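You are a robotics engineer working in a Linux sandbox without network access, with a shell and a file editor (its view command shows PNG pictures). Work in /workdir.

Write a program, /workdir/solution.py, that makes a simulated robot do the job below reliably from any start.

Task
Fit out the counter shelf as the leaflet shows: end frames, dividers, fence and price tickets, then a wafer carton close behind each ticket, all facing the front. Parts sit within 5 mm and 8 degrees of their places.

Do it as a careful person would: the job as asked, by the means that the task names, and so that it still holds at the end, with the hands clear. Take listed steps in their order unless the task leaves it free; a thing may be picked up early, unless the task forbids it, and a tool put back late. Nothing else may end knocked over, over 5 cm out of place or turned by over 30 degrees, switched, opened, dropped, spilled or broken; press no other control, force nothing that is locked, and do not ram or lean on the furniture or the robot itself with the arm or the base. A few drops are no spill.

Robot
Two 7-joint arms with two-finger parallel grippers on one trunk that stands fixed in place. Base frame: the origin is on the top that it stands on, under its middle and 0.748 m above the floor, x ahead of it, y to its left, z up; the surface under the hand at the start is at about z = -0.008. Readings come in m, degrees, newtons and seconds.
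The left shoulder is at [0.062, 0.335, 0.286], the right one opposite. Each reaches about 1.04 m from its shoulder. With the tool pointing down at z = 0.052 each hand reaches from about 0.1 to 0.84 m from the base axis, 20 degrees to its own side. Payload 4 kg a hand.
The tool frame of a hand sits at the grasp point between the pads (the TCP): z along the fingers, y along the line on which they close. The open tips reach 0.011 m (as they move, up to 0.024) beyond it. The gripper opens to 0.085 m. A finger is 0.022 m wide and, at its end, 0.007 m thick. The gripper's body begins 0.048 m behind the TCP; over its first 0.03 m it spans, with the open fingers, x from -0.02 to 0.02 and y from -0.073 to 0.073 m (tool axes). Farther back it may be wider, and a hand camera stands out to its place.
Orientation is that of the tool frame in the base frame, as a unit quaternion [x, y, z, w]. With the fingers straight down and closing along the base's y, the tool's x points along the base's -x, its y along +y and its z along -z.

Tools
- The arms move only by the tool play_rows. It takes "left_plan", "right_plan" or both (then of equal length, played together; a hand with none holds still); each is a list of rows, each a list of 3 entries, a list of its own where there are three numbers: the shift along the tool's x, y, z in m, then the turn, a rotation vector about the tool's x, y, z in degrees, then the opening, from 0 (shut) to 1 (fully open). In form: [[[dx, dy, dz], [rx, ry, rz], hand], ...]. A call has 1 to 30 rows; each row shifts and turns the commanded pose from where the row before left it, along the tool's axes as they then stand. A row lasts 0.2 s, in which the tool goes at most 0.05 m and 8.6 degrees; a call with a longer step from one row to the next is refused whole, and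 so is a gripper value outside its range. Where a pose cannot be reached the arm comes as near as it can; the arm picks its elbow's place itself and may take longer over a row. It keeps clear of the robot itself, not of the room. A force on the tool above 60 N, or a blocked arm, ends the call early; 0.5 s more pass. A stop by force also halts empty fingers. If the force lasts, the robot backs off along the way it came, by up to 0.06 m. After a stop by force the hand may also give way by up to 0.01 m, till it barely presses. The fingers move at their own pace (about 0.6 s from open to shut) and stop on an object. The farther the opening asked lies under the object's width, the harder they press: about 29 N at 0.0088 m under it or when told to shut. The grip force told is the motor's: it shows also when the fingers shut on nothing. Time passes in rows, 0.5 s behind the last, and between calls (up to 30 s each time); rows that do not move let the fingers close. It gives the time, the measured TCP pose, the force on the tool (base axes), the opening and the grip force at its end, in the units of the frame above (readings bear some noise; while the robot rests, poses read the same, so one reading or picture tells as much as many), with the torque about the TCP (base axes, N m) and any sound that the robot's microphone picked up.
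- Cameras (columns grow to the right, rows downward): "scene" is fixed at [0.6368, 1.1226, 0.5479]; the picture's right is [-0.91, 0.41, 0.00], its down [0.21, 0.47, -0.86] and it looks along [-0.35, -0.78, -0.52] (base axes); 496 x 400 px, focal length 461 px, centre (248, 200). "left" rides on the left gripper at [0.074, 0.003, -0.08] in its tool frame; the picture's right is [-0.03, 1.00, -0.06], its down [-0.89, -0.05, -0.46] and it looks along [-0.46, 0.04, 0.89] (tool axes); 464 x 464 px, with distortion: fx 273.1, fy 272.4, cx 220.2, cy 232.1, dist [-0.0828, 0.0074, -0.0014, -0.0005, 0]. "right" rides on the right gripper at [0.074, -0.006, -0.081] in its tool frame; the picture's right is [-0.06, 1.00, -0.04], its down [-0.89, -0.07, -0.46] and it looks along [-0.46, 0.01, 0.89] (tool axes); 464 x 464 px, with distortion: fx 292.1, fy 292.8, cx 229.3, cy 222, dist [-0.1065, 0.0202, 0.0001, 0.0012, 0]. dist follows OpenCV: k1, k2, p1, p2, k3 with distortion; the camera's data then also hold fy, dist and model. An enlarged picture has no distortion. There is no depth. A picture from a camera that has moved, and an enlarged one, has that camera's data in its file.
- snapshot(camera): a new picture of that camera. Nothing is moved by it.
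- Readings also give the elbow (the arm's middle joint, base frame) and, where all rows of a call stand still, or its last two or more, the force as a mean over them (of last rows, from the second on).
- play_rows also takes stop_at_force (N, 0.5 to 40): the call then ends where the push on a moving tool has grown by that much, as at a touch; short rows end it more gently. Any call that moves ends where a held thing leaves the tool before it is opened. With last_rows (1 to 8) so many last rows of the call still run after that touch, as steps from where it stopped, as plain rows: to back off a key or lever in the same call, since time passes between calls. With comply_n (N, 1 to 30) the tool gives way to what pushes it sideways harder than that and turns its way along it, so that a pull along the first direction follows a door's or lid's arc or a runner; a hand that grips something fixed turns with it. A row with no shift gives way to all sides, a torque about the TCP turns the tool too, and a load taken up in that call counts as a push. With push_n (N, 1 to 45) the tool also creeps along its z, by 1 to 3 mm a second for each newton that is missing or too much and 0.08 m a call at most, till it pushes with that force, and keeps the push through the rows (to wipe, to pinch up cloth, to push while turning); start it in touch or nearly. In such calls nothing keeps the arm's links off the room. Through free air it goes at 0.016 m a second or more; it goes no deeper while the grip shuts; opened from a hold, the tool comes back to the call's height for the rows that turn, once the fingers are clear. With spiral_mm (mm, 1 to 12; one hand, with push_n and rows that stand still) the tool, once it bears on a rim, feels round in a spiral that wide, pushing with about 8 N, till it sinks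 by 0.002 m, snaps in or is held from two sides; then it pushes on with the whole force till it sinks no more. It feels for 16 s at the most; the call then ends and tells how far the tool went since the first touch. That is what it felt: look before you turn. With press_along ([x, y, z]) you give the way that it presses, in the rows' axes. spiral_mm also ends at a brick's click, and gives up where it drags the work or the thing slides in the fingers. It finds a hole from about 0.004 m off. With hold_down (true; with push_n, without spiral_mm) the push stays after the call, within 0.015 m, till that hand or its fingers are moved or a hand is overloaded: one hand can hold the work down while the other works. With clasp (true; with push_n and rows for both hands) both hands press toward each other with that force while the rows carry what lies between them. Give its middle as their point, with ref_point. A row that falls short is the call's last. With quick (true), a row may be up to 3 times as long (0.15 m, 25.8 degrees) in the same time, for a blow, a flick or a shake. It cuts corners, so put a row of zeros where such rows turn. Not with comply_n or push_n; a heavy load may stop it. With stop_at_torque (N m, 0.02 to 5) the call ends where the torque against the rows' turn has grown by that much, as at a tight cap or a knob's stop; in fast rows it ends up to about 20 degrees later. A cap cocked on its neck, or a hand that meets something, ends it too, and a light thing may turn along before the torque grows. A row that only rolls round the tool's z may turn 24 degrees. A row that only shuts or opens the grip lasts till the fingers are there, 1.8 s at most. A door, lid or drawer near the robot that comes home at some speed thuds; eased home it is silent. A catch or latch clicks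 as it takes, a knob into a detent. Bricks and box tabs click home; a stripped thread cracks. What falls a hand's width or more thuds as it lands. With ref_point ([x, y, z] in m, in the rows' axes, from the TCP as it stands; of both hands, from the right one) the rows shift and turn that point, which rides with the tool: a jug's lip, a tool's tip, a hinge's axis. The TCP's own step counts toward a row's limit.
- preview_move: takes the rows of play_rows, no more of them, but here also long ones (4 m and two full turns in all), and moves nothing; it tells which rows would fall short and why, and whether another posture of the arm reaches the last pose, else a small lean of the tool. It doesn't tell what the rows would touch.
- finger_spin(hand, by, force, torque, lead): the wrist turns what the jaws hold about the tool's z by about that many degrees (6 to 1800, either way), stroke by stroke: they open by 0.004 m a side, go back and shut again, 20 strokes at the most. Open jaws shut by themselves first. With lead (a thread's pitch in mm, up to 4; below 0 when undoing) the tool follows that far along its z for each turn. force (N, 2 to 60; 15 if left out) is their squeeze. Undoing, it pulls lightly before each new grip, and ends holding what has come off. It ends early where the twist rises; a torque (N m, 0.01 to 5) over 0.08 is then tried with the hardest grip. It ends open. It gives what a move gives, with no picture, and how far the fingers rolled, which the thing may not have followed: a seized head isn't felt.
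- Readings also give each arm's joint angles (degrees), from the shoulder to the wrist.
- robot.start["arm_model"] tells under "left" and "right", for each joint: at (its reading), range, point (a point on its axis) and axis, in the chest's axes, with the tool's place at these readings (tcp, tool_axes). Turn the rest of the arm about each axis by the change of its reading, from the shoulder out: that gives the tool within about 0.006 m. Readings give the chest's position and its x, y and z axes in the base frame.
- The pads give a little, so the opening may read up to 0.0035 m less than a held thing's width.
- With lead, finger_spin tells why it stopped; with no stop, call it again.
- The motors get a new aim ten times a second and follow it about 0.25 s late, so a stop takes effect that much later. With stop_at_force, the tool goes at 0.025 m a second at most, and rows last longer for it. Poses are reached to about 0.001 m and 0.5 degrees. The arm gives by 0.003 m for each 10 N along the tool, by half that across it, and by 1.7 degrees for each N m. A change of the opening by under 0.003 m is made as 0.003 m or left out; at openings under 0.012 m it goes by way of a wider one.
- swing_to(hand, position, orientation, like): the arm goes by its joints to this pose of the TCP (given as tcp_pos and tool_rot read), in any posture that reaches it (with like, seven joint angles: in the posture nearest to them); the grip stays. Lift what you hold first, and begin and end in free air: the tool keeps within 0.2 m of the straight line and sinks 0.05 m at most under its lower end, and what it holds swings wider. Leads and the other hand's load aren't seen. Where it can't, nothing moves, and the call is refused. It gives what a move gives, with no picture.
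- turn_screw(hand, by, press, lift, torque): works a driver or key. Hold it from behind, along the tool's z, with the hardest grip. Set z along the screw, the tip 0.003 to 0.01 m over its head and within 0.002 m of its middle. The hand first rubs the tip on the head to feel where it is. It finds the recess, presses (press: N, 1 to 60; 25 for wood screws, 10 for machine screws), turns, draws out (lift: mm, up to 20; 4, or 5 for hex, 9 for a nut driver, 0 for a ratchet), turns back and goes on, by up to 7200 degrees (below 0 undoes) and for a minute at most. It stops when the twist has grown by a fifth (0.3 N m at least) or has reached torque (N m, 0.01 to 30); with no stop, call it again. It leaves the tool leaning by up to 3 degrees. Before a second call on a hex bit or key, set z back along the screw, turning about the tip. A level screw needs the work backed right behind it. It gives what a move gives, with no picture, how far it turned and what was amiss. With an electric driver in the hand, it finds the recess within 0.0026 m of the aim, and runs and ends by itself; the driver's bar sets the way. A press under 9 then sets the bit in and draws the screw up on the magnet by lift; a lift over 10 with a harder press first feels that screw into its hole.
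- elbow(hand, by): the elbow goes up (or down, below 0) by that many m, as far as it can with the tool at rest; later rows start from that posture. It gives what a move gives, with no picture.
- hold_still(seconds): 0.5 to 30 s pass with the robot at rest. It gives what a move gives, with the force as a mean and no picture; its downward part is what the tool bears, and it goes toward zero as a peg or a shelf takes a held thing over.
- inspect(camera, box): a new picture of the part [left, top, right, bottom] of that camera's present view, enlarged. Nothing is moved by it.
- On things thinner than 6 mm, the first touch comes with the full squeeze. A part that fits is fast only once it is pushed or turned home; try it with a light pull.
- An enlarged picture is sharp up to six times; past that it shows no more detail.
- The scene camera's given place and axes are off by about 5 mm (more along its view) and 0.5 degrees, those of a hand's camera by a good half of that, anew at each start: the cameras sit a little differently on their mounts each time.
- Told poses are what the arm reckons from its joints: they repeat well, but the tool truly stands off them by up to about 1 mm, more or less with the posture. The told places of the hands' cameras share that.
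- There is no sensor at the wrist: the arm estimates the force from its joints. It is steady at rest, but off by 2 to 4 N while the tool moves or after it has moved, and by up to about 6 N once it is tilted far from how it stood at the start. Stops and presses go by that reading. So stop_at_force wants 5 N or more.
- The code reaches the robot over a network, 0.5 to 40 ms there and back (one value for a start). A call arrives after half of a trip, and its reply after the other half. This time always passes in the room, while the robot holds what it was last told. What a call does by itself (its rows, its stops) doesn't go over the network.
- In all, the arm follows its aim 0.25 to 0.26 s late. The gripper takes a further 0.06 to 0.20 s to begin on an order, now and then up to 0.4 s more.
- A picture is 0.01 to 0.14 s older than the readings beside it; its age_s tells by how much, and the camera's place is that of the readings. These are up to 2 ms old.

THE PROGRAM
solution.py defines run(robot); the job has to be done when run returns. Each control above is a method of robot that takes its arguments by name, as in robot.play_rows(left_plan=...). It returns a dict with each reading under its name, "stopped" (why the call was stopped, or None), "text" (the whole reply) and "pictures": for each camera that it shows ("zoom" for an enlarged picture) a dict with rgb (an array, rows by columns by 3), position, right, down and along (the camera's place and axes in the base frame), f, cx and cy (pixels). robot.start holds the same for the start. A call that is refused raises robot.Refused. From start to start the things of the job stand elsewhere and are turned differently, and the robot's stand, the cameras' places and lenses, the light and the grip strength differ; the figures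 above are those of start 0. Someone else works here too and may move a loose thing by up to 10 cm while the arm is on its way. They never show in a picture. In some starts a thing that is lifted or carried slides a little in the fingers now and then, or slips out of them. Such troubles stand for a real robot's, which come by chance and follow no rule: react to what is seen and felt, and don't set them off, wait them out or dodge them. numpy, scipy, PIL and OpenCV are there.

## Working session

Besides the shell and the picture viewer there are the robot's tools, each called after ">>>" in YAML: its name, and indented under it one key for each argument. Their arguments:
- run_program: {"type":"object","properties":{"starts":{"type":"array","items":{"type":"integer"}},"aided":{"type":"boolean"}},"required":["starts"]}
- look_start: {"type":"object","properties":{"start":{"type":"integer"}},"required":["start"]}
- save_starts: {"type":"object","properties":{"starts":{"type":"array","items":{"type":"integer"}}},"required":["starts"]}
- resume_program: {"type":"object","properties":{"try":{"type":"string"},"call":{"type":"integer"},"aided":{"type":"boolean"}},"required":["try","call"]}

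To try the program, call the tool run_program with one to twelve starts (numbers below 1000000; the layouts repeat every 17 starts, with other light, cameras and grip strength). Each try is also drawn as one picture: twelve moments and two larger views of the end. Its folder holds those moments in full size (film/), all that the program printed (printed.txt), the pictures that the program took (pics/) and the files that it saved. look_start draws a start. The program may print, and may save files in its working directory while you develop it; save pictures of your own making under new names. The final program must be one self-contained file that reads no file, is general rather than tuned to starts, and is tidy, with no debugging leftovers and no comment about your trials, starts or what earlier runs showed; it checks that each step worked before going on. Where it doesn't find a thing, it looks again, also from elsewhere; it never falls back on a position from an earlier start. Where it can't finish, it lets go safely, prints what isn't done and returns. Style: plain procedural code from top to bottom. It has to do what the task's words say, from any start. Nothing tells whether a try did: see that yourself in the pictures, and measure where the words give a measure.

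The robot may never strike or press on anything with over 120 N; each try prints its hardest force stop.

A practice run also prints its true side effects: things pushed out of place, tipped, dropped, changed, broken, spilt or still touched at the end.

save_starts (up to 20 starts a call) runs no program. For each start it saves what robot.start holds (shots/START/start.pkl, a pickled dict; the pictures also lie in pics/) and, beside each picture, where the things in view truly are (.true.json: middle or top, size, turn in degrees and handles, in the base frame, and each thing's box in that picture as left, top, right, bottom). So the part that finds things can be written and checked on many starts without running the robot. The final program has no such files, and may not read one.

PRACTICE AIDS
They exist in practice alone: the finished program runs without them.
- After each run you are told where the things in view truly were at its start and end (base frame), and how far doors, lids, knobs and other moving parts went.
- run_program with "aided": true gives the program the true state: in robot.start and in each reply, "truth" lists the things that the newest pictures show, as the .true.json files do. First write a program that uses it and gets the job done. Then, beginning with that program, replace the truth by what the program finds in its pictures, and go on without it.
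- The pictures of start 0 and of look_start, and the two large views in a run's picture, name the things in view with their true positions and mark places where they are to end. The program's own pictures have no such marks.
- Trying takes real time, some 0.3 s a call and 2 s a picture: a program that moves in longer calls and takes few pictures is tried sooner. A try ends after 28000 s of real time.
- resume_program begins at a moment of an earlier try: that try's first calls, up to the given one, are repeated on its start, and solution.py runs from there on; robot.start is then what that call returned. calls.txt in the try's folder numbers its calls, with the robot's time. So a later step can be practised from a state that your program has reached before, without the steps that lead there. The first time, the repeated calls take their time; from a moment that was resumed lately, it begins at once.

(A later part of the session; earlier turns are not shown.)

```bash
cd /workdir; cat src/p2_shapes.py
```

```text
# ---------------------------------------------------------------- shapes
# A prism is given by its two end faces. A solid is a prism given by ten outward planes.

def brick(x, y, z):
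    return np.array([[(x[0], y[0], h), (x[1], y[0], h), (x[1], y[1], h), (x[0], y[1], h)] for h in z])


def rod(a, b, radius):
    along = unit(np.subtract(b, a))
    across = unit(np.cross(along, (0, 1, 0) if abs(along[1]) < 0.9 else UP))
    angles = (np.arange(8)[:, None] + 0.5) * np.pi / 4
    ring = 1.05 * radius * (np.cos(angles) * across + np.sin(angles) * np.cross(along, across))
    return np.array([ring + a, ring + b])


def solids_of(prisms):
    solids = []
    for prism in prisms:
        axis = prism[1, 0] - prism[0, 0]
        normals = unit(np.vstack([np.cross(np.roll(prism[0], 1, 0) - prism[0], axis), axis, axis]))
        planes = np.column_stack([normals, -(normals * np.vstack([prism[0], prism[:, 0]])).sum(1)])
        planes *= -np.sign(planes @ np.r_[prism.mean((0, 1)), 1])[:, None]
        solids.append(planes[np.arange(10) % len(planes)])
    return np.reshape(solids, (-1, 10, 4))


def beads(a, b, pitch):
    """Evenly spread points from a to b, at most a pitch apart."""
    return np.linspace(a, b, int(np.ceil(length(np.subtract(b, a)).max() / pitch)) + 1)


def skin_of(prism, pitch):
    """Points all over a prism's surface."""
    face = prism[0]
    rings = [np.vstack([beads(a, b, pitch)[1:] for a, b in zip(ring, np.roll(ring, 1, 0))])
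             for ring in beads(face, 0.9 * face.mean(0) + 0.1 * face, 2 * pitch)]
    axis = prism[1, 0] - face[0]
    return np.vstack([*beads(rings[0], rings[0] + axis, pitch), *rings[1:], *(ring + axis for ring in rings[1:])])


def distances(points, solids):
    """How far each point (columns) lies outside each solid (rows)."""
    planes = solids.transpose(1, 0, 2).reshape(-1, 4).astype(np.float32)
    heights = planes[:, :3] @ points.T.astype(np.float32) + planes[:, 3:]
    return heights.reshape(10, len(solids), len(points)).max(0)


def gap(points, solids):
    """The least distance between the points and the solids, as far as it is under 5 cm."""
    near = distances(points[::12], solids).min(1) < 0.09
    return distances(points, solids[near]).min(initial=0.05)


def screened(eye, points, solids, beyond=-0.004):
    """Whether a solid cuts the line of sight to each point, up to so far beyond it."""
    rays = points - eye
    height = (solids @ np.r_[eye, 1]).T[..., None].astype(np.float32)
    slope = (solids[..., :3].transpose(1, 0, 2) @ unit(rays).T).astype(np.float32) + 1e-9
    crossing = -height / slope
    enter = np.where(slope < 0, crossing, 0).max(0)
    leave = np.where(slope > 0, crossing, np.inf).min(0)
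    return (enter < np.minimum(leave, length(rays) + beyond)).any(0)


def tip_reach(opening):
    """How far the finger tips stand beyond the TCP at this opening."""
    return np.sqrt(0.0572 ** 2 - (opening / 2 - 0.005) ** 2) - 0.033


def hand_prisms(opening):
    """The hand in the tool frame, from the fingers back to the wrist."""
    pad, tip = opening / 2, tip_reach(opening)
    knuckle_y = np.interp(opening, (0, 0.0425), (0.0625, 0.069))
    knuckle_z = np.interp(opening, (0, FULL_OPENING), (-0.066, -0.088))
    finger = [(pad, tip), (pad + 0.007, tip), (pad + 0.012, tip - 0.009),
              (pad + 0.013, tip - 0.038), (pad, tip - 0.038)]
    link = [(pad, tip - 0.038), (pad + 0.015, tip - 0.038), (0.02, -0.08), (0.006, -0.08)]
    knuckle = [(pad + 0.013, tip - 0.038), (pad + 0.029, tip - 0.043), (knuckle_y, knuckle_z + 0.003),
               (knuckle_y, knuckle_z - 0.007), (0.035, -0.095), (0.02, -0.08)]
    prisms = [np.array([[(x, side * y, z) for y, z in outline] for x in (-half, half)])
              for outline, half in ((finger, 0.011), (link, 0.0195), (knuckle, 0.0135))
              for side in (-1, 1)]
    return prisms + [brick((-0.016, 0.016), (-0.042, 0.042), (-0.048, -0.095)),
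                     brick((-0.053, -0.03), (-0.018, 0.018), (-0.08, -0.12)),
                     brick((0.064, 0.098), (-0.02, 0.02), (-0.076, -0.115)),
                     brick((0.03, 0.08), (-0.046, 0.046), (-0.138, -0.168)),
                     rod((0, 0, -0.095), (0, 0, -0.35), 0.039)]


@functools.lru_cache(maxsize=None)
def hand_body(opening):
    """The hand's solids and points on its surface, in the tool frame."""
    prisms = hand_prisms(opening)
    pitches = [0.004] * 2 + [0.008] * 4 + [0.012] * 4 + [0.02]
    return solids_of(prisms), np.vstack([skin_of(*pair) for pair in zip(prisms, pitches)])


def wires_of(kind):
    """The straight pieces of a wire part: their ends and radius."""
    half, top, bend = SIZE[kind][0] / 2 - 0.002, SIZE[kind][2] - 0.002, 0.0085
    side = [(half, 0.002), (half, top - bend), (half - 0.29 * bend, top - 0.29 * bend), (half - bend, top)]
    hoop = side + [(-x, z) for x, z in side[::-1]]
    pieces = [(a, b, 0.002) for a, b in zip(hoop, hoop[1:])]
    pieces += [((-half, z), (half, z), 0.0017) for z in BARS[kind]]
    if kind == "fence":
        pieces += [((x, BARS[kind][0]), (x, top), 0.001) for x in np.linspace(-half, half, 9)[1:-1]]
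    scale = world["scale"]
    return [(scale * np.array([a[0], 0, a[1]]), scale * np.array([b[0], 0, b[1]]), scale * radius)
            for a, b, radius in pieces]


@functools.lru_cache(maxsize=None)
def part_body(kind):
    """A part's solids and points all over it, in its own frame."""
    if kind in BARS:
        wires = wires_of(kind)
        return solids_of([rod(*wire) for wire in wires]), np.vstack([beads(a, b, 0.004) for a, b, _ in wires])
    x, y, z = size_of(kind)
    prism = brick((-x / 2, x / 2), (-y / 2, y / 2), (0, z))
    return solids_of([prism]), skin_of(prism, 0.006)


def pose_of(part):
    return tool_pose(part["hand"]) @ inverse(part["grasp"]) if part["hand"] else part["pose"]


def middle_of(kind, pose):
    return pose @ shift(z=size_of(kind)[2] / 2)


def shelf_solids():
    prisms = [brick((-0.168, 0.168), (-0.048, 0.124), (0, 0.028)),
              brick((-0.154, 0.154), (-0.06, -0.048), (0, 0.03)),
              brick((-0.166, 0.166), (0.116, 0.124), (0, 0.154))]
    prisms += [rod(socket * (1, 1, 0), socket - (0, 0, 0.002), RIM_OUTER) for socket in SOCKETS]
    return solids_of([world["scale"] * prism for prism in prisms]) @ inverse(world["shelf"])


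def scenery(without=None):
    """The solids of all that stands still. Tops are taken a little low, since finger tips may touch them."""
    robot = [rod(SHOULDER[hand] * (1, 1, 0), SHOULDER[hand] + 0.05 * UP, 0.052) for hand in HANDS]
    robot += [rod((0, 0, -0.01), (0, 0, 0.08), 0.05), rod((-0.08, 0, 0.115), (0.06, 0, 0.115), 0.025),
              rod((0, 0, 0.1), (-0.136, 0, 0.647), 0.025)]
    solids = [solids_of([brick((-2, 2), (-2, 2), (-1, world["counter"] - 0.002))] + robot + [*world["supplies"].values()])]
    if world["shelf"] is not None:
        solids.append(shelf_solids())
    return np.vstack(solids + [part_body(part["kind"])[0] @ inverse(part["pose"]) for part in world["parts"]
                               if part is not without and not part["hand"] and not part["lost"]])


def back_room():
    """The room behind the shelf that belongs to the leaflet and to the wall."""
    wall = solids_of([brick((0.46, 1), (-2, 2), (-1, 2))]) @ turn("z", 45)
    if world["shelf"] is None:
        return wall
    slope = np.array([[(x, y, z) for y, z in ((0.17, 0), (0.35, 0.27), (0.6, 0.27), (0.6, 0))] for x in (-0.35, 0.4)])
    return np.vstack([wall, solids_of([slope]) @ inverse(world["shelf"])])


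def wrist_of(pose):
    return pose[:3, 3] - WRIST_BEHIND_TCP * pose[:3, 2]


def arm_solids(hand):
    """The arm and its hand as they stand now."""
    pose, elbow = tool_pose(hand), np.array(world["readings"][hand + "_elbow"])
    links = solids_of([rod(SHOULDER[hand], elbow, 0.05), rod(elbow, wrist_of(pose), 0.05)])
    return np.vstack([links, hand_body(round(grip_width(hand), 3))[0] @ inverse(pose)])
```

```bash
cd /workdir; cat src/p4_motion.py
```

```text
# ---------------------------------------------------------------- moving

def read(reply):
    world["readings"].update(reply)
    return reply


def tool_pose(hand):
    pose = shift(*world["readings"][hand + "_tcp_pos"])
    pose[:3, :3] = Rotation.from_quat(world["readings"][hand + "_tool_rot"]).as_matrix()
    return pose


def grip_width(hand):
    return float(np.clip(world["readings"][hand + "_grip_width"], 0, FULL_OPENING))


def held_by(hand):
    return next((part for part in world["parts"] if part["hand"] == hand), None)


def rest(seconds=0.5):
    read(world["robot"].hold_still(seconds=seconds))


def posture(hand, pose):
    """The elbow's place and the last joint's angle at this pose with the elbow up, or None if out of reach."""
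    reach = wrist_of(pose) - SHOULDER[hand]
    span = length(reach)
    if not 0.245 < span < 0.725 or length(reach[:2]) < 0.1:
        return None
    pitch = np.degrees(np.arccos(reach[2] / span)
                       - np.arccos((UPPER_ARM ** 2 + span ** 2 - FOREARM ** 2) / (2 * UPPER_ARM * span)))
    bend = np.degrees(np.arccos((span ** 2 - UPPER_ARM ** 2 - FOREARM ** 2) / (2 * UPPER_ARM * FOREARM)))
    upper_arm = turn("z", np.degrees(np.arctan2(reach[1], reach[0]))) @ turn("y", pitch)
    wrist = (upper_arm @ turn("y", bend))[:3, :3].T @ pose[:3, :3]
    roll, flex, twist = np.degrees([np.arctan2(wrist[1, 2], wrist[0, 2]), np.arccos(np.clip(wrist[2, 2], -1, 1)),
                                    np.arctan2(wrist[2, 1], wrist[2, 0])])
    if pitch < -15 or abs(roll) > 120 or not 8 < flex < 112 or abs(twist) > 168:
        return None
    return SHOULDER[hand] + UPPER_ARM * upper_arm[:3, 2], twist


def bearing(hand, numbers):
    """The direction from the shoulder to the hand, seen from above."""
    offset = carry(hand_pose(*numbers), (0, 0, -WRIST_BEHIND_TCP / 2)) - SHOULDER[hand]
    return np.degrees(np.arctan2(offset[1], offset[0]))


def steps_through(hand, poses, step, swing=7.5):
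    """Poses a row apart from the present aim on, turning the way that the last joint allows."""
    here = hand_numbers(tool_pose(hand))
    twist = world["readings"][hand + "_joint angles"][6] * (1 if hand == "right" else -1)
    twist += wrapped(here[3] - bearing(hand, here) - twist)
    steps = []
    for pose in poses:
        there = hand_numbers(pose)
        sweep = wrapped(bearing(hand, there) - bearing(hand, here))
        change = wrapped(there[3] - here[3])
        if abs(change) + abs(sweep) > 25 and abs(twist + change - sweep) > 180:
            change -= 360 * np.sign(twist + change - sweep)
        twist += change - sweep
        there[3] = here[3] + change
        turning = np.hypot(abs(change) + abs(there[4] - here[4]), there[5] - here[5])
        count = int(np.ceil(max(length(there[:3] - here[:3]) / step, turning / swing, 1)))
        steps += [hand_pose(*numbers) for numbers in np.linspace(here, there, count + 1)[1:]]
        here = there
    return steps


def rows_for(hand, steps):
    moves = [inverse(a) @ b for a, b in zip([tool_pose(hand)] + steps, steps)]
    opening = float(np.clip(world["opening"][hand] / FULL_OPENING, 0, 1))
    return [[m[:3, 3].tolist(), rotation_vector(m).tolist(), opening] for m in moves]


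def in_reach(hand, poses):
    rows = rows_for(hand, steps_through(hand, poses, step=0.3, swing=50))
    try:
        return "fall short" not in world["robot"].preview_move(**{hand + "_plan": rows})["text"]
    except world["robot"].Refused:
        return False


def play(hand, poses, step=0.035, **options):
    """Lead the hand through the poses. Returns None, or why it did not get there."""
    steps = steps_through(hand, poses, step)
    for first in range(0, len(steps), 30):
        batch = steps[first:first + 30]
        reply = read(world["robot"].play_rows(**{hand + "_plan": rows_for(hand, batch)}, **options))
        miss = inverse(batch[-1]) @ tool_pose(hand)
        if reply["stopped"]:
            return reply["stopped"]
        if "out of reach" in reply["text"] and (length(miss[:3, 3]) > 0.003 or length(rotation_vector(miss)) > 1.5):
            return "out of reach"
    return None


def move(hand, *poses, step=0.035):
    why = play(hand, poses, step)
    if why:
        raise Trouble(f"the {hand} hand did not arrive ({why})")


def feel_toward(hand, pose, force=7):
    """Go straight and slowly until something is touched. Returns how far short of the pose that was."""
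    why = play(hand, [pose], step=0.004, stop_at_force=force)
    if why and "as was asked" not in why:
        raise Trouble(f"the {hand} hand was stopped ({why})")
    return length((pose - tool_pose(hand))[:3, 3]) if why else 0


def set_opening(hand, opening):
    opening = round(float(np.clip(opening, 0, FULL_OPENING)), 4)
    if opening != world["opening"][hand] or abs(opening - grip_width(hand)) > 0.002:
        world["opening"][hand] = opening
        play(hand, [tool_pose(hand)] * 2)


def load_points(hand):
    """Points all over the hand and what it holds, in the tool frame."""
    points, part = hand_body(round(grip_width(hand), 3))[1], held_by(hand)
    return np.vstack([points, carry(inverse(part["grasp"]), part_body(part["kind"])[1])]) if part else points


def arm_and_load(hand):
    part = held_by(hand)
    load = [part_body(part["kind"])[0] @ inverse(pose_of(part))] if part else []
    return np.vstack([arm_solids(hand), *load])


def elbow_room(pose, elbow, points, other_arm):
    """The gap between the other arm and a forearm with these points of its hand."""
    return min(distances(beads(elbow, wrist_of(pose), 0.03), other_arm).min() - 0.045, gap(carry(pose, points[::3]), other_arm))


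def way_is_clear(hand, poses, solids, other_arm):
    """Check a way that goes straight up, across and straight down; near its ends it may pass things closely."""
    points, start = load_points(hand), tool_pose(hand)
    tight = min(0.001, *(gap(carry(pose, points), solids) - 0.001 for pose in (start, poses[-1])))
    all_solids, reached = np.vstack([solids, back_room()]), None
    for pose in steps_through(hand, poses, step=0.015):
        arm = posture(hand, pose)
        if reached and (arm is None or abs(arm[1] - reached[1]) > 60):
            return False
        reached = arm
        near_end = any(np.allclose(pose[:2], end[:2], atol=1e-5) for end in (start, poses[-1]))
        if gap(carry(pose, points), solids if near_end else all_solids) < (tight if near_end else 0.018):
            return False
        from_ends = min(length((pose - end)[:2, 3]) for end in (start, poses[-1]))
        if arm and elbow_room(pose, arm[0], points, other_arm) < min(0.005 + from_ends / 3, 0.035):
            return False
    return True


def possible_ways(hand, goal):
    """Ways up, across and down to the goal: the straight ones from low to high, then detours from short to long."""
    start = tool_pose(hand)
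    ends = np.array([hand_numbers(start), hand_numbers(goal)])
    low, high = ends[:, 2].min(), max(*ends[:, 2], 0.38)

    def way(heights, hubs):
        up, down = (shift(z=max(height - pose[2, 3], 0)) @ pose for pose, height in zip((start, goal), heights))
        return [up, *hubs, down, goal]

    for height in np.arange(low, high + 0.02, 0.02):
        yield way((height, height), [])
    ends[:, 3] = [wrapped(end[3] - bearing(hand, end)) for end in ends]
    detours = []
    for count in (1, 2) * 250:
        hubs = []
        for share in np.sort(chance.random(count)):
            hub = ends[0] + share * (ends[1] - ends[0]) + chance.normal(size=6) * (0.11, 0.11, 0, 20, 5, 0)
            hub[2] = chance.uniform(low, high)
            hub[3] += bearing(hand, (*hub[:3], 0))
            hubs.append(hand_pose(*hub))
        detours.append(way(chance.uniform(low, high, 2), hubs))
    yield from sorted((poses for poses in detours if all(posture(hand, pose) for pose in poses[1:])),
                      key=lambda poses: length(np.diff([start, *poses], axis=0)[:, :3, 3]).sum())


def way_to(hand, goal, onward=()):
    """A clear way to the goal from which the onward poses are in reach too, or None."""
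    solids, other_arm = scenery(), arm_and_load(OTHER[hand])
    clear = (poses for poses in possible_ways(hand, goal) if way_is_clear(hand, poses, solids, other_arm))
    refused = []
    for poses in clear:
        if refused.count(len(poses)) < 2 or len(poses) > 3:
            if in_reach(hand, [*poses, *onward]):
                return poses
            refused.append(len(poses))
        if len(refused) > 7:
            break
    return None


def travel(hand, goal, onward=()):
    way = way_to(hand, goal, onward)
    if way is None:
        raise Trouble(f"the {hand} hand has no clear way")
    move(hand, *way)


def rise(hand, height=0.2):
    """Lift the hand straight up to this height above the counter, as far as the arm reaches."""
    pose = tool_pose(hand)
    lifts = np.arange(world["counter"] + height - pose[2, 3], 0.003, -0.01)
    lift = next((lift for lift in lifts if posture(hand, shift(z=lift) @ pose)), 0)
    if lift:
        move(hand, shift(z=lift) @ pose, step=0.02)


def park(hand):
    """Take the hand out of the way and untwist its arm, whose elbow wanders as it works."""
    pose, other = hand_pose(*PARKING[hand]), OTHER[hand]
    if length((tool_pose(hand) - pose)[:3, 3]) > 0.015:
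        way = way_to(hand, pose)
        if way is None and not held_by(other):
            move(other, *way_to(other, hand_pose(*PARKING[other])) or [])
            way = way_to(hand, pose)
        if way is None:
            rise(hand, 0.28)
        else:
            move(hand, *way)
    twisted = np.abs(np.subtract(world["readings"][hand + "_joint angles"], PARKED_JOINTS[hand])).max() > 15
    if twisted and tool_pose(hand)[2, 3] > world["counter"] + 0.22:
        read(world["robot"].swing_to(hand=hand, position=pose[:3, 3].tolist(), like=PARKED_JOINTS[hand],
                                     orientation=Rotation.from_matrix(pose[:3, :3]).as_quat().tolist()))


# ---------------------------------------------------------------- choosing where to look from

@functools.lru_cache(maxsize=None)
def glances():
    """Ways to hold the camera: the hand's turn, the direction from the thing to the camera, and the bother."""
    table = []
    for heading, tilt, lean in itertools.product(range(0, 360, 30), range(-45, 31, 15), range(-30, 31, 15)):
        pose = hand_pose(0, 0, 0, heading, tilt, lean)
        for bother, ray in ((0, (-0.24, 0, 0.97)), (0.4, (0, 0, 1)), (0.4, (-0.3, 0.35, 0.89)), (0.4, (-0.3, -0.35, 0.89))):
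            table.append((pose, heading, -pose[:3, :3] @ ray, bother + np.hypot(tilt, lean) / 40))
    return [np.array(column) for column in zip(*table)]


def viewpoints(hand, points, directions, distance, heading, part):
    """Hand poses that show the points from about one of these directions, the best first."""
    turns, headings, toward, bother = glances()
    off = np.degrees(np.arccos(np.clip((toward @ unit(np.atleast_2d(directions)).T).max(1), -1, 1)))
    wanted, weight = (hand_numbers(tool_pose(hand))[3], 1 / 200) if heading is None else (heading, 1 / 10)
    costs = (bother + off / 8 + weight * np.abs(wrapped(headings - wanted)))[:, None] + [0, 0.6, 1.4, 2.4]
    solids, other_arm = np.vstack([scenery(without=part), arm_solids(OTHER[hand])]), arm_and_load(OTHER[hand])
    low = solids_of([brick((-2, 2), (-2, 2), (-1, world["counter"] + 0.17))])
    obstacles = np.vstack([solids, back_room(), low])
    own_solids, own_points = hand_body(round(grip_width(hand), 3))
    side, found = world["lens"][hand]["rgb"].shape[0], []
    for i, j in zip(*np.unravel_index(np.argsort(costs, axis=None), costs.shape)):
        if len(found) > 5 and costs[i, j] > found[0][0]:
            break
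        eye = points.mean(0) + toward[i] * distance * (1, 1.25, 1.5, 1.8)[j]
        pose = shift(*eye) @ turns[i] @ shift(*-world["mount"][hand][:3, 3])
        arm = posture(hand, pose)
        if arm and gap(carry(pose, own_points[::3]), obstacles) > 0.025 and elbow_room(pose, arm[0], own_points, other_arm) > 0.04:
            seen = (np.abs(project(lens_at(hand, pose), points) - side / 2) < 0.47 * side).all(1)
            seen &= ~screened(eye, points, np.vstack([solids, own_solids @ inverse(pose)]))
            found = sorted(found + [(costs[i, j] + 6 * (1 - seen.mean()), pose)], key=lambda entry: entry[0])
    return [pose for _, pose in found[:6]]


def look_at(hand, points, directions, distance, heading=None, part=None):
    """Bring the hand's camera to where it sees the points, and take a picture of them."""
    for pose in viewpoints(hand, points, directions, distance, heading, part):
        way = way_to(hand, pose)
        if way:
            move(hand, *way)
            rest()
            return look(hand, points)
    raise Trouble(f"the {hand} camera has no view")


def from_above(azimuth, slant):
    """The direction that leans from straight up by slant, toward the azimuth."""
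    return (turn("z", azimuth) @ turn("y", slant))[:3, 2]
```

```bash
cd /workdir; cat src/p5_grasps.py
```

```text
# ---------------------------------------------------------------- choosing grasps and routes

def handles_of(kind):
    """Where a part can be taken: the spot, the way in, the closing direction, the width, the depth and the bother.

    A handle without depth is a pinch with the finger tips, for a part that lies flat.
    """
    size, axes = size_of(kind), np.eye(3)
    middle = size[2] / 2 * UP
    if kind in BARS:
        for x in (0, -0.018, 0.018, -0.034, 0.034) + ((-0.06, 0.06, -0.1, 0.1) if kind == "fence" else ()):
            yield np.array([x, 0, size[2]]), -UP, axes[1], size[1], 0.028, abs(x) / 0.04
        for (a, b, radius), roll in itertools.product(wires_of(kind), (-30, 0, 30, 150, 180, 210)):
            way = Rotation.from_rotvec(np.radians(roll) * unit(b - a)).apply(axes[1])
            for spot in beads(a, b, 0.018)[1:-1] if radius > 0.0013 else []:
                bother = 3 + length(spot - 1.2 * middle) / 0.02 + (roll % 180 != 0)
                yield spot, way, np.cross(way, unit(b - a)), 2 * radius, 0.0, bother
        return
    for across, inward, along in itertools.permutations(range(3)):
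        if size[across] > 0.07 or size[along] < 0.01:
            continue
        spare = size[along] / 2 - 0.016
        depths = [0.0] if size[inward] < 0.01 else [0.017, 0.013] if kind == "ticket" else [0.028, 0.02]
        for side, share, depth in itertools.product((-1, 1), (0, -0.5, 0.5, -1, 1) if spare > 0.005 else (0,), depths):
            spot = middle + side * size[inward] / 2 * axes[inward] + share * spare * axes[along]
            bother = 1.5 * (across != 1) + 0.5 * abs(share) + 0.6 * (depth < depths[0])
            yield spot, -side * axes[inward], axes[across], size[across], depth, bother


@functools.lru_cache(maxsize=None)
def grasps_of(kind):
    """All grasps of a part; tool is the tool's pose in the part's frame."""
    size, grasps = size_of(kind), []
    for spot, way, closing, width, depth, bother in handles_of(kind):
        margin = (0.02 if depth else 0.008) if kind in BARS else 0.018 if kind == "carton" else 0.013
        opening = round(min(width + margin, FULL_OPENING), 3)
        pitches = (0, -10, 10, -20, 20, -32, 32, -45, 45) if depth else (0,)
        for side, pitch in itertools.product((-1, 1), pitches):
            tool = shift(*spot)
            tool[:3, :3] = np.column_stack([np.cross(side * closing, way), side * closing, way])
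            tips = tool @ turn("y", pitch) @ shift(z=depth)
            tool = tips @ shift(z=-tip_reach(width))
            overhang = np.abs(tips[:3, 3] - size[2] / 2 * UP) - np.maximum(size / 2 - 0.008, 0.014)
            room = distances(carry(inverse(tool), part_body(kind)[1]), hand_body(opening)[0]).min()
            if room > 0.001 and (not depth or overhang.max() < 0):
                grasps.append({"tool": tool, "width": width, "depth": depth, "opening": opening, "number": len(grasps),
                               "bother": bother + abs(pitch) / 60 + max(0.004 - room, 0) / 0.002})
    return grasps


def stand_off(tool, grasp):
    """Where the hand stops before it goes in for a grasp."""
    return tool @ shift(z=-grasp["depth"] - 0.04)


@functools.lru_cache(maxsize=None)
def parked_shoulder(hand):
    """The shoulder and the upper arm of a parked arm."""
    elbow = posture(hand, hand_pose(*PARKING[hand]))[0]
    return solids_of([rod(SHOULDER[hand], elbow, 0.05), rod(SHOULDER[hand] - 0.06 * UP, SHOULDER[hand] + 0.05 * UP, 0.06)])


def crampedness(room, least, ample):
    return 3 * max(ample - room, 0) / (ample - least) if room > least else np.inf


def awkwardness(part, pose, giver=None):
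    """How awkward each grasp (columns) is for each hand (rows) with the part at this pose; infinite if impossible."""
    grasps, solids, behind = grasps_of(part["kind"]), scenery(without=part), back_room()
    if giver:
        solids = np.vstack([solids, arm_solids(giver)])
    table = np.full((len(HANDS), len(grasps)), np.inf)
    for grasp in grasps:
        tool = pose @ grasp["tool"]
        slant = np.degrees(np.arccos(np.clip(-tool[2, 2], -1, 1)))
        if slant > (75 if giver else 55):
            continue
        costs, points = table[:, grasp["number"]], hand_body(grasp["opening"])[1]
        poses = (tool, stand_off(tool, grasp), shift(z=0 if giver else 0.13) @ tool)
        for row, hand in enumerate(HANDS):
            arms = [posture(hand, each) for each in poses] if hand != giver else [None]
            if not all(arms) or np.ptp([twist for _, twist in arms]) > 60:
                continue
            room = min(elbow_room(poses[i], arms[i][0], points, parked_shoulder(OTHER[hand])) for i in (0, 2))
            stretch = max(abs(length(wrist_of(each) - SHOULDER[hand]) - 0.485) for each in poses)
            failures = sum(hand == other and np.abs((inverse(tool) @ failed - np.eye(4)) * (1, 1, 1, 15)).max() < 0.2
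                           for other, failed in part["failures"])
            costs[row] = (crampedness(room, 0.012, 0.04) + crampedness(0.24 - stretch, 0, 0.03) / 2
                          + max(abs(arms[0][1]) - 110, 0) / 40 + slant / 40 + 2 * failures)
        if np.isfinite(costs).any():
            points = carry(tool, points)
            swept = [points, points[::2] - 0.02 * tool[:3, 2]] + [points[i::3] + 0.015 * (1 + i) * UP for i in range(3) if not giver]
            costs += crampedness(gap(np.vstack(swept), solids), 0.002, 0.008) + 3 * (gap(points[::5], behind) < 0)
    return table


def goal_poses(part):
    """The poses at which the part is in its place, or out of the way if it has to wait for its turn."""
    place = world["shelf"] @ part["place"]
    if part["waiting"]:
        return [pose for pose in stations(part) if abs((inverse(place) @ pose)[0, 3]) > 0.03]
    return [place @ turn("z", yaw) for yaw in ((0, 180) if part["kind"] in BARS else (0,))]


def stations(part):
    """Free places on the shelf where the part can be stood, to be taken again in another way."""
    family = [other for other in world["parts"] if SIZE[other["kind"]][:2] == SIZE[part["kind"]][:2]]
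    places = [world["shelf"] @ other["place"] @ scaled(y=0.065 * (part["kind"] == "carton")) for other in family]
    return [place @ turn("z", yaw) for place in places for yaw in (0, 180)
            if all(other is part or other["lost"] or length((other["pose"] - place)[:3, 3]) > 0.05 for other in family)]


def routes(part):
    """Poses to set the part down at, and for each the bother up to its goal, by hand and grasp."""
    goals, stops = goal_poses(part), [] if part["waiting"] else stations(part)
    tables = np.array([awkwardness(part, pose) for pose in goals + stops])
    bother = [grasp["bother"] for grasp in grasps_of(part["kind"])]
    rest_of_way = np.array([0] * len(goals) + [np.inf] * len(stops))[:, None, None]
    for _ in range(3):
        onward = (tables + rest_of_way).min(0) + bother
        rest_of_way = np.minimum(rest_of_way, EXTRA_CARRY + (tables + onward).min((1, 2), keepdims=True))
    return goals + stops, tables + rest_of_way


def meeting_pose(part, grasps):
    """A pose in the air at which each hand can hold the part by its grasp, or None."""
    left, right = (grasps[hand]["tool"] for hand in HANDS)
    points = {hand: carry(grasps[hand]["tool"], hand_body(grasps[hand]["opening"])[1]) for hand in HANDS}
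    if not (-0.6 < left[:3, 2] @ right[:3, 2] < 0.5
            and gap(points["right"], hand_body(grasps["left"]["opening"])[0] @ inverse(left)) > 0.007):
        return None
    across, down = unit((right - left)[:3, 2]), unit((right + left)[:3, 2])
    frame = np.eye(4)
    frame[:3, :3] = np.cross(down, across), across, -down
    body = np.vstack([*points.values(), part_body(part["kind"])[1]])[::3]
    solids = np.vstack([scenery(without=part), back_room()])
    spots = carry(world["shelf"], [(x, 0.05, z) for x in (-0.16, -0.05, 0.06, 0.17) for z in (0.21, 0.29)])
    for spot in sorted(spots, key=lambda spot: length(spot - pose_of(part)[:3, 3])):
        for yaw in (-30, -15, -45, 0):
            pose = shift(*spot) @ turn("z", yaw) @ frame @ shift(z=-size_of(part["kind"])[2] / 2)
            arms = [posture(hand, pose @ grasps[hand]["tool"] @ shift(z=z)) for hand in HANDS for z in (0.02, -0.08)]
            if all(arm and abs(arm[1]) < 150 for arm in arms) and gap(carry(pose, body), solids) > 0.025:
                return pose
    return None


def exchange(part, hand, grasp, onward, times=2):
    """A pose at which to offer the part to the other hand so that it can get to its place, or None."""
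    other = OTHER[hand]
    costs = onward[HANDS.index(other)]
    firm = [each for each in grasps_of(part["kind"]) if each["depth"] and abs(each["tool"][:3, 2] @ grasp["tool"][:3, 2]) < 0.6]
    for next_grasp in sorted(firm, key=lambda each: each["bother"] + min(costs[each["number"]], 20))[:20 * times]:
        arrives = np.isfinite(costs[next_grasp["number"]])
        pose = meeting_pose(part, {hand: grasp, other: next_grasp}) if arrives or times > 1 else None
        if pose is not None and (arrives or exchange(part, other, next_grasp, onward, times - 1) is not None):
            return pose
    return None


def stands_upright(pose):
    return pose[2, 2] > 0.98


def ranked_grasps(part, onward):
    """Ways to take the part that lead to its goal, the best first: the bother, the hand and the grasp."""
    grasps = grasps_of(part["kind"])
    costs = awkwardness(part, pose_of(part), part["hand"]) + np.minimum(onward, HAND_OVER) + [grasp["bother"] for grasp in grasps]
    for row, number in zip(*np.unravel_index(np.argsort(costs, axis=None)[:24], costs.shape)):
        hand, grasp = HANDS[row], grasps[number]
        if np.isfinite(costs[row, number]):
            if np.isfinite(onward[row, number]) or exchange(part, hand, grasp, onward) is not None:
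                yield costs[row, number], hand, grasp
```

```bash
cd /workdir; cat src/p6_survey.py src/p7_job.py
```

```text
# ---------------------------------------------------------------- looking round

def begin(robot):
    world.clear()
    world.update({"robot": robot, "readings": dict(robot.start), "scale": 1.0, "counter": 0.0,
                  "shelf": None, "parts": [], "supplies": {},
                  "cast": {hand: np.ones(3) for hand in HANDS},
                  "mount error": {hand: np.eye(4) for hand in HANDS}})
    world["opening"] = {hand: FULL_OPENING for hand in HANDS}
    world["lens"] = {hand: look(hand) for hand in HANDS}
    world["mount"] = {hand: inverse(tool_pose(hand)) @ world["lens"][hand]["told"] for hand in HANDS}


def search_shelf():
    """Look over the counter in front of the left arm until the shelf's sockets show."""
    for x, y, heading in ((0.33, 0.35, 135), (0.36, 0.33, 45), (0.4, 0.2, 0), (0.42, 0.48, 90), (0.27, 0.25, -45)):
        area = corners((0.36, 0.36, 0.05)) + (x, y, 0)
        found = guess_shelf(look_at("left", area, from_above(heading, 12), 0.38, heading))
        if found:
            return found
    raise Trouble("the shelf was not found")


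def gauge_camera(hand):
    """Calibrate a hand's camera on the shelf's sockets; the left one also measures the shelf."""
    middle = 0.0 if hand == "left" else 0.1
    views = []
    for extra in (0, 20):
        yaw, sockets = yaw_of(world["shelf"]) + extra, carry(world["shelf"], world["scale"] * SOCKETS)
        for x, half, distance, heading, slant in ((middle, 0.17 - middle / 2, 0.32, 270, 0),
                                                  (0.12, 0.05, 0.25, 180, 12), (1.6 * middle - 0.12, 0.05, 0.25, 180, 12),
                                                  (0, 0.17, 0.42, 180, 30), (middle, 0.17 - middle / 2, 0.32, 90, 5)):
            points = sockets[np.abs(SOCKETS[:, 0] - x) < half]
            views.append(look_at(hand, points, from_above(yaw + heading, slant), distance, yaw + heading))
        if calibrate(hand, views, measure_kit=hand == "left") < 0.1:
            pixels = np.vstack([view["rgb"][::8, ::8].reshape(-1, 3) + 1.0 for view in views])
            world["cast"][hand] = np.median(pixels / pixels.mean(1, keepdims=True), axis=0)
            world["counter"] = world["shelf"][2, 3]
            return
    raise Trouble(f"the {hand} camera could not be calibrated on the shelf")


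def list_parts():
    """The parts in the leaflet's order, each with its place on the shelf."""
    rails = [("end frame", RAILS[0]), ("end frame", RAILS[-1])] + [("divider", x) for x in RAILS[1:-1]]
    entries = [(kind, "dark", scaled(x, 0.05, 0.03) @ turn("z", 90)) for kind, x in rails]
    entries += [("ticket", colour, scaled(x, -0.054, 0.008)) for colour, x in zip(COLOURS, LANES)]
    entries += [("fence", "dark", scaled(0, -0.024, 0.03))]
    entries += [("carton", colour, scaled(x, 0.0025, 0.03)) for colour, x in zip(COLOURS, LANES)]
    return [{"kind": kind, "colour": colour, "place": place, "supply": "block" if kind in BARS else "insert",
             "pose": None, "home": None, "lost": True, "doubtful": False, "waiting": False, "sureness": 0.0,
             "hand": None, "grip": None, "grasp": None, "failures": []} for kind, colour, place in entries]


def name_of(part):
    return part["kind"] if part["kind"] in BARS else f"{part['colour']} {part['kind']}"


def frame_points(part, *poses):
    """A few points spread over the part at these poses, to aim a camera at."""
    box = corners(size_of(part["kind"]))
    return np.vstack([carry(pose, np.vstack([box, (box + box.mean(0)) / 2])) for pose in poses])


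def viewer(point):
    """The hand whose camera gets best at this point; the other one makes way."""
    near_right, near_left = (length((point - SHOULDER[hand])[:2]) for hand in ("right", "left"))
    hand = "right" if near_right < 0.6 or (near_left < 0.2 and near_right < 0.7) else "left"
    park(OTHER[hand])
    return hand


def look_round(hand, middle, width, azimuth):
    """Pictures of the area round middle from above and from all sides."""
    area = carry(shift(*middle[:2], world["counter"]) @ turn("z", azimuth), corners((width, width, 0.12), 0.03))
    directions = [UP] + [from_above(azimuth + angle, 22) for angle in (0, 72, 144, 216, 288)]
    rise(hand)
    set_opening(hand, FULL_OPENING)
    return [look_at(hand, area, direction, 0.36) for direction in directions]


def read_prints(part, pose, views, flips):
    """The pose turned by that one of the flips which suits the prints; the first has the benefit of the doubt."""
    options = [about(middle_of(part["kind"], pose), flip) @ pose for flip in flips]
    if part["kind"] in BARS:
        return pose
    misfits = np.array([print_misfit(part, option, views) for option in options])
    misfits[0] -= part["sureness"]
    part["sureness"] = min(np.diff(np.sort(misfits))[0], 0.25)
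    return options[misfits.argmin()]


def half_turns():
    """The turns about its middle after which a box fills the same room; the first two keep it upright."""
    return [np.eye(4)] + [turn(axis, 180) for axis in "zxy"]


def at_home(part):
    return part["pose"] is None or (part["home"] is not None and length((pose_of(part) - part["home"])[:3, 3]) < 0.008)


def survey(supply):
    """Find the parts that stand in the drilled block or in the delivery insert."""
    hand, x, width = ("left", -0.29, 0.3) if supply == "block" else ("right", 0.29, 0.24)
    parts = [part for part in world["parts"] if part["supply"] == supply and at_home(part)]
    parts.sort(key=lambda part: -np.prod(SIZE[part["kind"]]))
    park(OTHER[hand])
    rise(hand)
    world["supplies"].pop(supply, None)
    for part in parts:
        part.update(lost=True, home=None)
    for y, azimuth in ((0.02, -90), (0.08, -54), (-0.04, -72)):
        missing = [part for part in parts if part["lost"]]
        middle = carry(world["shelf"], (x, y, 0))
        views = look_round(hand, middle, width, yaw_of(world["shelf"]) + azimuth) if missing else []
        for part in missing:
            pose = detect(part, views, middle, upright=True)
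            if pose is not None:
                part.update(pose=fit_standing(part, pose, views)[0], lost=False)
        for part in missing:
            if not part["lost"]:
                part["pose"] = part["home"] = read_prints(part, part["pose"], views, half_turns()[:2])
                part["doubtful"] = part["kind"] not in BARS and part["sureness"] < 0.05
    feet = [carry(part["pose"], corners(size_of(part["kind"]))[:4])[:, :2] for part in parts if not part["lost"]]
    if feet:
        middle, sides, angle = cv2.minAreaRect(np.float32(np.vstack(feet)))
        rim = cv2.boxPoints((middle, np.add(sides, 0.028), angle))
        world["supplies"][supply] = np.array([[(x, y, world["counter"] + z) for x, y in rim] for z in (0, SUPPLY_TOP - 0.002)])


def examine(part):
    """Look closely at a part from two sides and bring its pose up to date; if it is not there it is lost."""
    pose = part["pose"]
    hand, points = viewer(pose[:3, 3]), frame_points(part, pose)
    rise(hand)
    views = [look_at(hand, points, from_above(yaw_of(pose) + side, 28), 0.26, part=part) for side in (-90, 90)]
    leeway = (0.006, 0.006, 0.004, 6, *[0.4 / size_of(part["kind"])[0]] * 2)
    pose, match, _ = polish(part, pose, views, leeway)
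    if match > 0.6:
        part.update(pose=read_prints(part, pose, views, half_turns()[:2 if at_home(part) else 4]), doubtful=False)
    elif at_home(part):
        survey(part["supply"])
    else:
        part["lost"] = True


def search_for(part):
    """Look for a lost part, first where it was last and then all over the counter."""
    last = part["pose"] if part["pose"] is not None else world["shelf"]
    places = carry(world["shelf"], [(0, 0, 0), (-0.3, 0, 0), (0.3, 0, 0), (0.15, 0.2, 0), (-0.2, 0.2, 0)])
    for middle in (last[:3, 3], *sorted(places, key=lambda place: length(place - last[:3, 3]))):
        views = look_round(viewer(middle), middle, 0.22, 360 * chance.random())
        slots = [slot for slot in (part["home"], *stations(part)[::2]) if slot is not None]
        fits = [fit_standing(part, slot, views) for slot in slots if length(slot[:2, 3] - middle[:2]) < 0.15]
        pose = next((pose for pose, match, seen in fits if match > 0.8 and seen > 0.25), None)
        pose = detect(part, views, middle, upright=False) if pose is None else pose
        if pose is not None:
            flips = sorted(half_turns(), key=lambda flip: length(rotation_vector(inverse(last) @ pose @ flip)))
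            part["sureness"] = 0.02
            part.update(pose=read_prints(part, pose, views, flips), lost=False, doubtful=True)
            return
    raise Trouble("it was not found")


# ---------------------------------------------------------------- handling the parts

def is_gripped(hand, grasp):
    if grasp["width"] < 0.01:
        return 0.0012 < grip_width(hand) < grasp["width"] + 0.003
    return world["readings"][hand + "_grip_force"] > 2 and abs(grip_width(hand) - grasp["width"]) < 0.006


def close_on(hand, grasp):
    """Shut on a thin part; squeeze a wide one only as hard as it takes."""
    if grasp["width"] < 0.01:
        set_opening(hand, 0)
        return
    for under in (0.0035, 0.0066):
        set_opening(hand, grasp["width"] - under)
        if world["readings"][hand + "_grip_force"] > 4.5:
            return


def let_go(hand, grasp):
    """Open the fingers a little and draw them back."""
    set_opening(hand, min(grasp["opening"], grasp["width"] + 0.01))
    feel_toward(hand, tool_pose(hand) @ shift(z=-grasp["depth"] - 0.02), force=10)


def make_room(part):
    """If a carton in the insert keeps the hands from this part, stand it at the back of the shelf till its turn comes."""
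    for carton in world["parts"]:
        if carton["kind"] == "carton" and not carton["lost"] and at_home(carton):
            if length((carton["pose"] - part["pose"])[:3, 3]) < 0.085:
                onward, bothers = routes(part)[1].min(0), []
                for carton["lost"] in (True, False):
                    bothers.append(next(ranked_grasps(part, onward), [np.inf])[0])
                if bothers[0] + EXTRA_CARRY < bothers[1]:
                    carton["waiting"] = True
                    install(carton)
                    carton["waiting"] = False


def take(part):
    """Pick the part up, or take it out of the other hand."""
    giver = part["hand"]
    if part["kind"] == "ticket" and not giver:
        make_room(part)
    for _, hand, grasp in ranked_grasps(part, routes(part)[1].min(0)):
        tool = pose_of(part) @ grasp["tool"]
        if not giver:
            park(OTHER[hand])
        set_opening(hand, grasp["opening"])
        way = way_to(hand, stand_off(tool, grasp), [tool])
        part["failures"].append((hand, tool))
        if way:
            break
    else:
        raise Trouble("no hand can get at it")
    move(hand, *way)
    rest()

    pose = pose_of(part)
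    spot = tool @ shift(z=tip_reach(grasp["width"]) - grasp["depth"])
    leeway = (0.003, 0.004, 0.001, 1, 0.3, 0.15 / size_of(part["kind"])[0])
    seen_at, match, seen = polish(part, pose, [look(hand, frame_points(part, pose))], leeway, spot, rounds=4)
    aside = (inverse(spot) @ seen_at @ inverse(pose) @ spot)[1, 3]
    if match > 0.55 and abs(aside) < 0.005:
        tool = tool @ shift(y=aside)
    elif seen > 0.2 and not giver and not part.pop("looked again", False):
        part["failures"].pop()
        part["looked again"] = True
        raise Trouble("it is not where it was")

    tip_travel = tip_reach(grasp["width"]) - tip_reach(grasp["opening"])
    beyond = 0 if grasp["depth"] else 0.006 + tip_travel
    shortfall = feel_toward(hand, tool @ shift(z=beyond))
    if shortfall < beyond + 0.002:
        if shortfall > 0:
            move(hand, tool_pose(hand) @ shift(z=-tip_travel - 0.0003))
        close_on(hand, grasp)
    if not is_gripped(hand, grasp):
        let_go(hand, grasp)
        raise Trouble("the fingers did not get hold of it")

    given_by = part["grip"]
    x, _, z = (inverse(tool) @ tool_pose(hand))[:3, 3]
    part.update(hand=hand, grip=grasp, grasp=grasp["tool"] @ shift(x, 0, z))
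    if giver:
        let_go(giver, given_by)
    else:
        gripped_at = tool_pose(hand)
        way_out = pose_of(part)[:3, 2] if stands_upright(pose) else UP
        if feel_toward(hand, shift(*0.028 * way_out) @ gripped_at, force=15) > 0.002:
            feel_toward(hand, gripped_at, force=15)
            part["hand"] = None
            let_go(hand, grasp)
            raise Trouble("it is stuck")
    part["failures"].pop()


def watch(part, points, earlier=()):
    """The earlier pictures of the held part and, if the free hand gets a view, one more from another side."""
    closing = tool_pose(part["hand"])[:3, 1]
    directions = np.array([from_above(azimuth, slant) for azimuth in range(0, 360, 15) for slant in (5, 25, 45, 58)])
    suitable = np.abs(directions @ closing) > 0.6
    for view in earlier:
        suitable &= directions @ unit(camera_pose(view)[:3, 3] - points.mean(0)) < 0.85
    try:
        return [*earlier, look_at(OTHER[part["hand"]], points, directions[suitable], 0.27, part=part)]
    except Trouble:
        return [*earlier]


def measure_grasp(part, views, leeway=(0.006, 0.0004, 0.01, 0.4, 4, 0.3)):
    """See how the part sits in the fingers now. Returns whether the pictures tell."""
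    tool = tool_pose(part["hand"])
    pose, match, seen = polish(part, pose_of(part), views, leeway, pivot=tool @ shift(z=0.012))
    if match > 0.6 and seen > 0.15:
        part["grasp"] = inverse(pose) @ tool
    return match > 0.6 and seen > 0.15


def follow_shelf(views):
    """Move the shelf, with all that stands on it, to where the pictures show it."""
    drift = shelf_drift(views)


def way_down(part, pose):
    """Poses of the part from just above all that is near down to this one, keeping off a leaning end frame."""
    points, solids = part_body(part["kind"])[1], scenery(without=part)

    def room(x, z):
        return gap(carry(pose @ shift(x, 0, z), points), solids)

    top = 0.016 + next((z for z in np.arange(0.02, 0.15, 0.004) if room(0, z) > 0.011), 0.15)
    aside = max((0, -0.003, 0.003), key=lambda x: min(room(x, 0.08), 0.006))
    steps = [(aside, top), (aside, 0.085), (0, 0.07)] if aside else [(0, top)]
    return [pose @ shift(x, 0, z) for x, z in steps] + [pose]


def lowest_hold(part, pose):
    """How far above this pose the part has to be let go, if the fingers would meet something farther down."""
    points = carry(pose @ part["grasp"], hand_body(part["grip"]["opening"])[1])
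    solids = scenery(without=part)
    return next((z for z in np.arange(0, 0.012, 0.001) if gap(points + z * UP, solids) > 0.003), 0)


def present(part, pose):
    """Carry the held part to above this pose, and let the free hand see how it sits in the fingers."""
    hand, watcher = part["hand"], OTHER[part["hand"]]
    park(watcher)
    travel(hand, way_down(part, pose)[0] @ part["grasp"], [pose @ part["grasp"]])
    set_opening(watcher, FULL_OPENING)
    points = frame_points(part, pose_of(part), pose)
    views = watch(part, points)
    if views and not measure_grasp(part, views):
        views = watch(part, points, views)
        if not measure_grasp(part, views, (0.01, 0.001, 0.012, 2, 12, 1)):
            raise Trouble("it cannot be made out in the fingers")
    flip = inverse(read_prints(part, pose_of(part), views, half_turns())) @ pose_of(part)
    if not np.allclose(flip, np.eye(4)):
        tool = flip @ part["grip"]["tool"]
        part.update(grasp=flip @ part["grasp"],
                    grip=min(grasps_of(part["kind"]), key=lambda grasp: np.abs(grasp["tool"] - tool).sum()))
        raise Trouble("it is the wrong way round")
    if not in_reach(hand, [pose @ part["grasp"]]):
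        park(watcher)


def seat(part, pose):
    """Lower the held part to this pose; where it meets a rim, probe round about until it goes in."""
    hand, height, way = part["hand"], lowest_hold(part, pose), way_down(part, pose)
    probes = [carry(turn("z", angle), (radius, 0, 0))
              for radius, angles in ((0, [0, 0]), (0.0015, (90, 270, 0, 180)), (0.0025, (45, 225, 135, 315)), (0.0033, (90, 270, 0, 180)))
              for angle in angles]
    above = (way[0] - pose)[2, 3]
    for probe in probes:
        steps = [each for each in way[:-1] if (each - pose)[2, 3] < above + 0.001] or [shift(z=above) @ pose]
        for each in steps + [shift(z=height) @ pose]:
            if feel_toward(hand, each @ shift(*probe) @ part["grasp"]):
                break
        measure_grasp(part, [look(OTHER[hand], frame_points(part, pose_of(part)))], (0.002, 0.0002, 0.008, 0.2, 3, 0.2))
        if (pose_of(part) - pose)[2, 3] < max(height + 0.003, 0.008):
            return
        feel_toward(hand, shift(z=0.008) @ tool_pose(hand), force=15)
        above = (pose_of(part) - pose)[2, 3]
    raise Trouble("it does not go in")


def set_down(part, pose):
    """Bring the held part to this pose on the shelf, let go of it and see that it stands there."""
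    hand, place = part["hand"], inverse(world["shelf"]) @ pose
    part["failures"].append((hand, pose @ part["grip"]["tool"]))
    present(part, pose)
    follow_shelf([look(each) for each in HANDS])
    pose = world["shelf"] @ place
    seat(part, pose)
    part["failures"].pop()
    part.update(hand=None, pose=pose, doubtful=True)
    let_go(hand, part["grip"])
    seen_at, match, seen = fit_standing(part, pose, [look(each, frame_points(part, pose)) for each in HANDS])
    if match > 0.6 and seen > 0.15 and lies_near(part, seen_at, pose):
        part.update(pose=seen_at, doubtful=False)


def hand_over(part, pose):
    """Hold the part out at this pose for the other hand to take."""
    giver, taker = part["hand"], OTHER[part["hand"]]
    park(taker)
    travel(giver, pose @ part["grip"]["tool"])
    set_opening(taker, FULL_OPENING)
    points, away = frame_points(part, pose_of(part)), tool_pose(giver)[:3, 2]
    azimuth = np.degrees(np.arctan2(away[1], away[0]))
    views = [look_at(taker, points, from_above(azimuth + side, slant), 0.22, part=part)
             for side, slant in ((0, 10), (-60, 45), (60, 45))]
    if not measure_grasp(part, views, (0.008, 0.002, 0.005, 12, 12, 3)):
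        raise Trouble("it cannot be made out in the fingers")
    take(part)


def pass_on(part):
    """Bring the held part one step nearer to its place."""
    row, grip = HANDS.index(part["hand"]), part["grip"]
    poses, tables = routes(part)
    costs = tables[:, row, grip["number"]]
    meeting = exchange(part, part["hand"], grip, tables.min(0)) if costs.min() > HAND_OVER else None
    if meeting is not None:
        hand_over(part, meeting)
    elif np.isfinite(costs.min()):
        set_down(part, poses[costs.argmin()])
    else:
        lay_aside(part)


def lay_aside(part):
    """Lower the held part to where it was picked up until it touches, and let go."""
    hand = part["hand"]
    way = way_to(hand, shift(z=0.04) @ part["pose"] @ part["grasp"])
    if way:
        move(hand, *way)
    lowest = carry(pose_of(part), part_body(part["kind"])[1])[:, 2].min()
    feel_toward(hand, shift(z=world["counter"] - lowest) @ tool_pose(hand), force=5)
    part.update(pose=pose_of(part), hand=None, doubtful=True)
    let_go(hand, part["grip"])


# ---------------------------------------------------------------- the job

def lies_near(part, pose, wanted):
    """Whether the part is where it is wanted. A seat keeps its part nearer than the pictures can tell."""
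    miss = inverse(middle_of(part["kind"], wanted)) @ middle_of(part["kind"], pose)
    slack = 0.8 if part["kind"] == "carton" else 1.2
    return length(miss[:3, 3]) < slack * 0.005 and length(rotation_vector(miss)) < slack * 8


def is_placed(part):
    return (not (part["lost"] or part["hand"] or part["doubtful"])
            and any(lies_near(part, part["pose"], goal) for goal in goal_poses(part)))


def install(part):
    """Work on one part until it is seen in its place, whatever happens to it on the way."""
    troubles = 0
    for _ in range(30):
        if part["hand"] and not is_gripped(part["hand"], part["grip"]):
            print(f"The {name_of(part)} slipped out of the fingers.")
            part.update(pose=pose_of(part), hand=None, lost=True)
        if is_placed(part) or troubles > (2 if part["lost"] else 6):
            break
        step = search_for if part["lost"] else pass_on if part["hand"] else examine if part["doubtful"] else take
        try:
            step(part)
        except (Trouble, world["robot"].Refused) as trouble:
            print(f"The {name_of(part)}: {trouble}.")
            troubles += not part["hand"] or is_gripped(part["hand"], part["grip"])
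            part["doubtful"] = True
    if part["hand"]:
        lay_aside(part)


def review():
    """Look the whole shelf over, and doubt every part that is not seen in its place."""
    park("right")
    set_opening("left", FULL_OPENING)
    yaw = yaw_of(world["shelf"])
    area = carry(world["shelf"] @ scaled(y=0.025), corners(world["scale"] * np.array([0.32, 0.17, 0.15]), 0.04))
    views = [look_at("left", area, from_above(yaw + azimuth, slant), 0.33)
             for azimuth, slant in ((-120, 35), (180, 30), (0, 0), (30, 25))]
    follow_shelf(views)
    for part in filter(is_placed, world["parts"]):
        part["pose"], match, _ = fit_standing(part, part["pose"], views)
        part["doubtful"] = match < 0.6 or not is_placed(part)


def fit_out():
    park("right")
    world["shelf"], world["scale"] = search_shelf()
    gauge_camera("left")
    world["parts"] = list_parts()
    survey("block")
    park("left")
    gauge_camera("right")
    survey("insert")
    for _ in range(3):
        for part in world["parts"]:
            install(part)
        review()
        if all(map(is_placed, world["parts"])):
            return


def run(robot):
    begin(robot)
    for step, *arguments in ((fit_out,), (park, "right"), (park, "left")):
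        try:
            step(*arguments)
        except (Trouble, robot.Refused) as trouble:
            print(f"Stopped: {trouble}.")
    undone = [name_of(part) for part in world["parts"] or list_parts() if not is_placed(part)]
    print("Not done: " + ", ".join(undone) + "." if undone else "The shelf is fitted out.")
```

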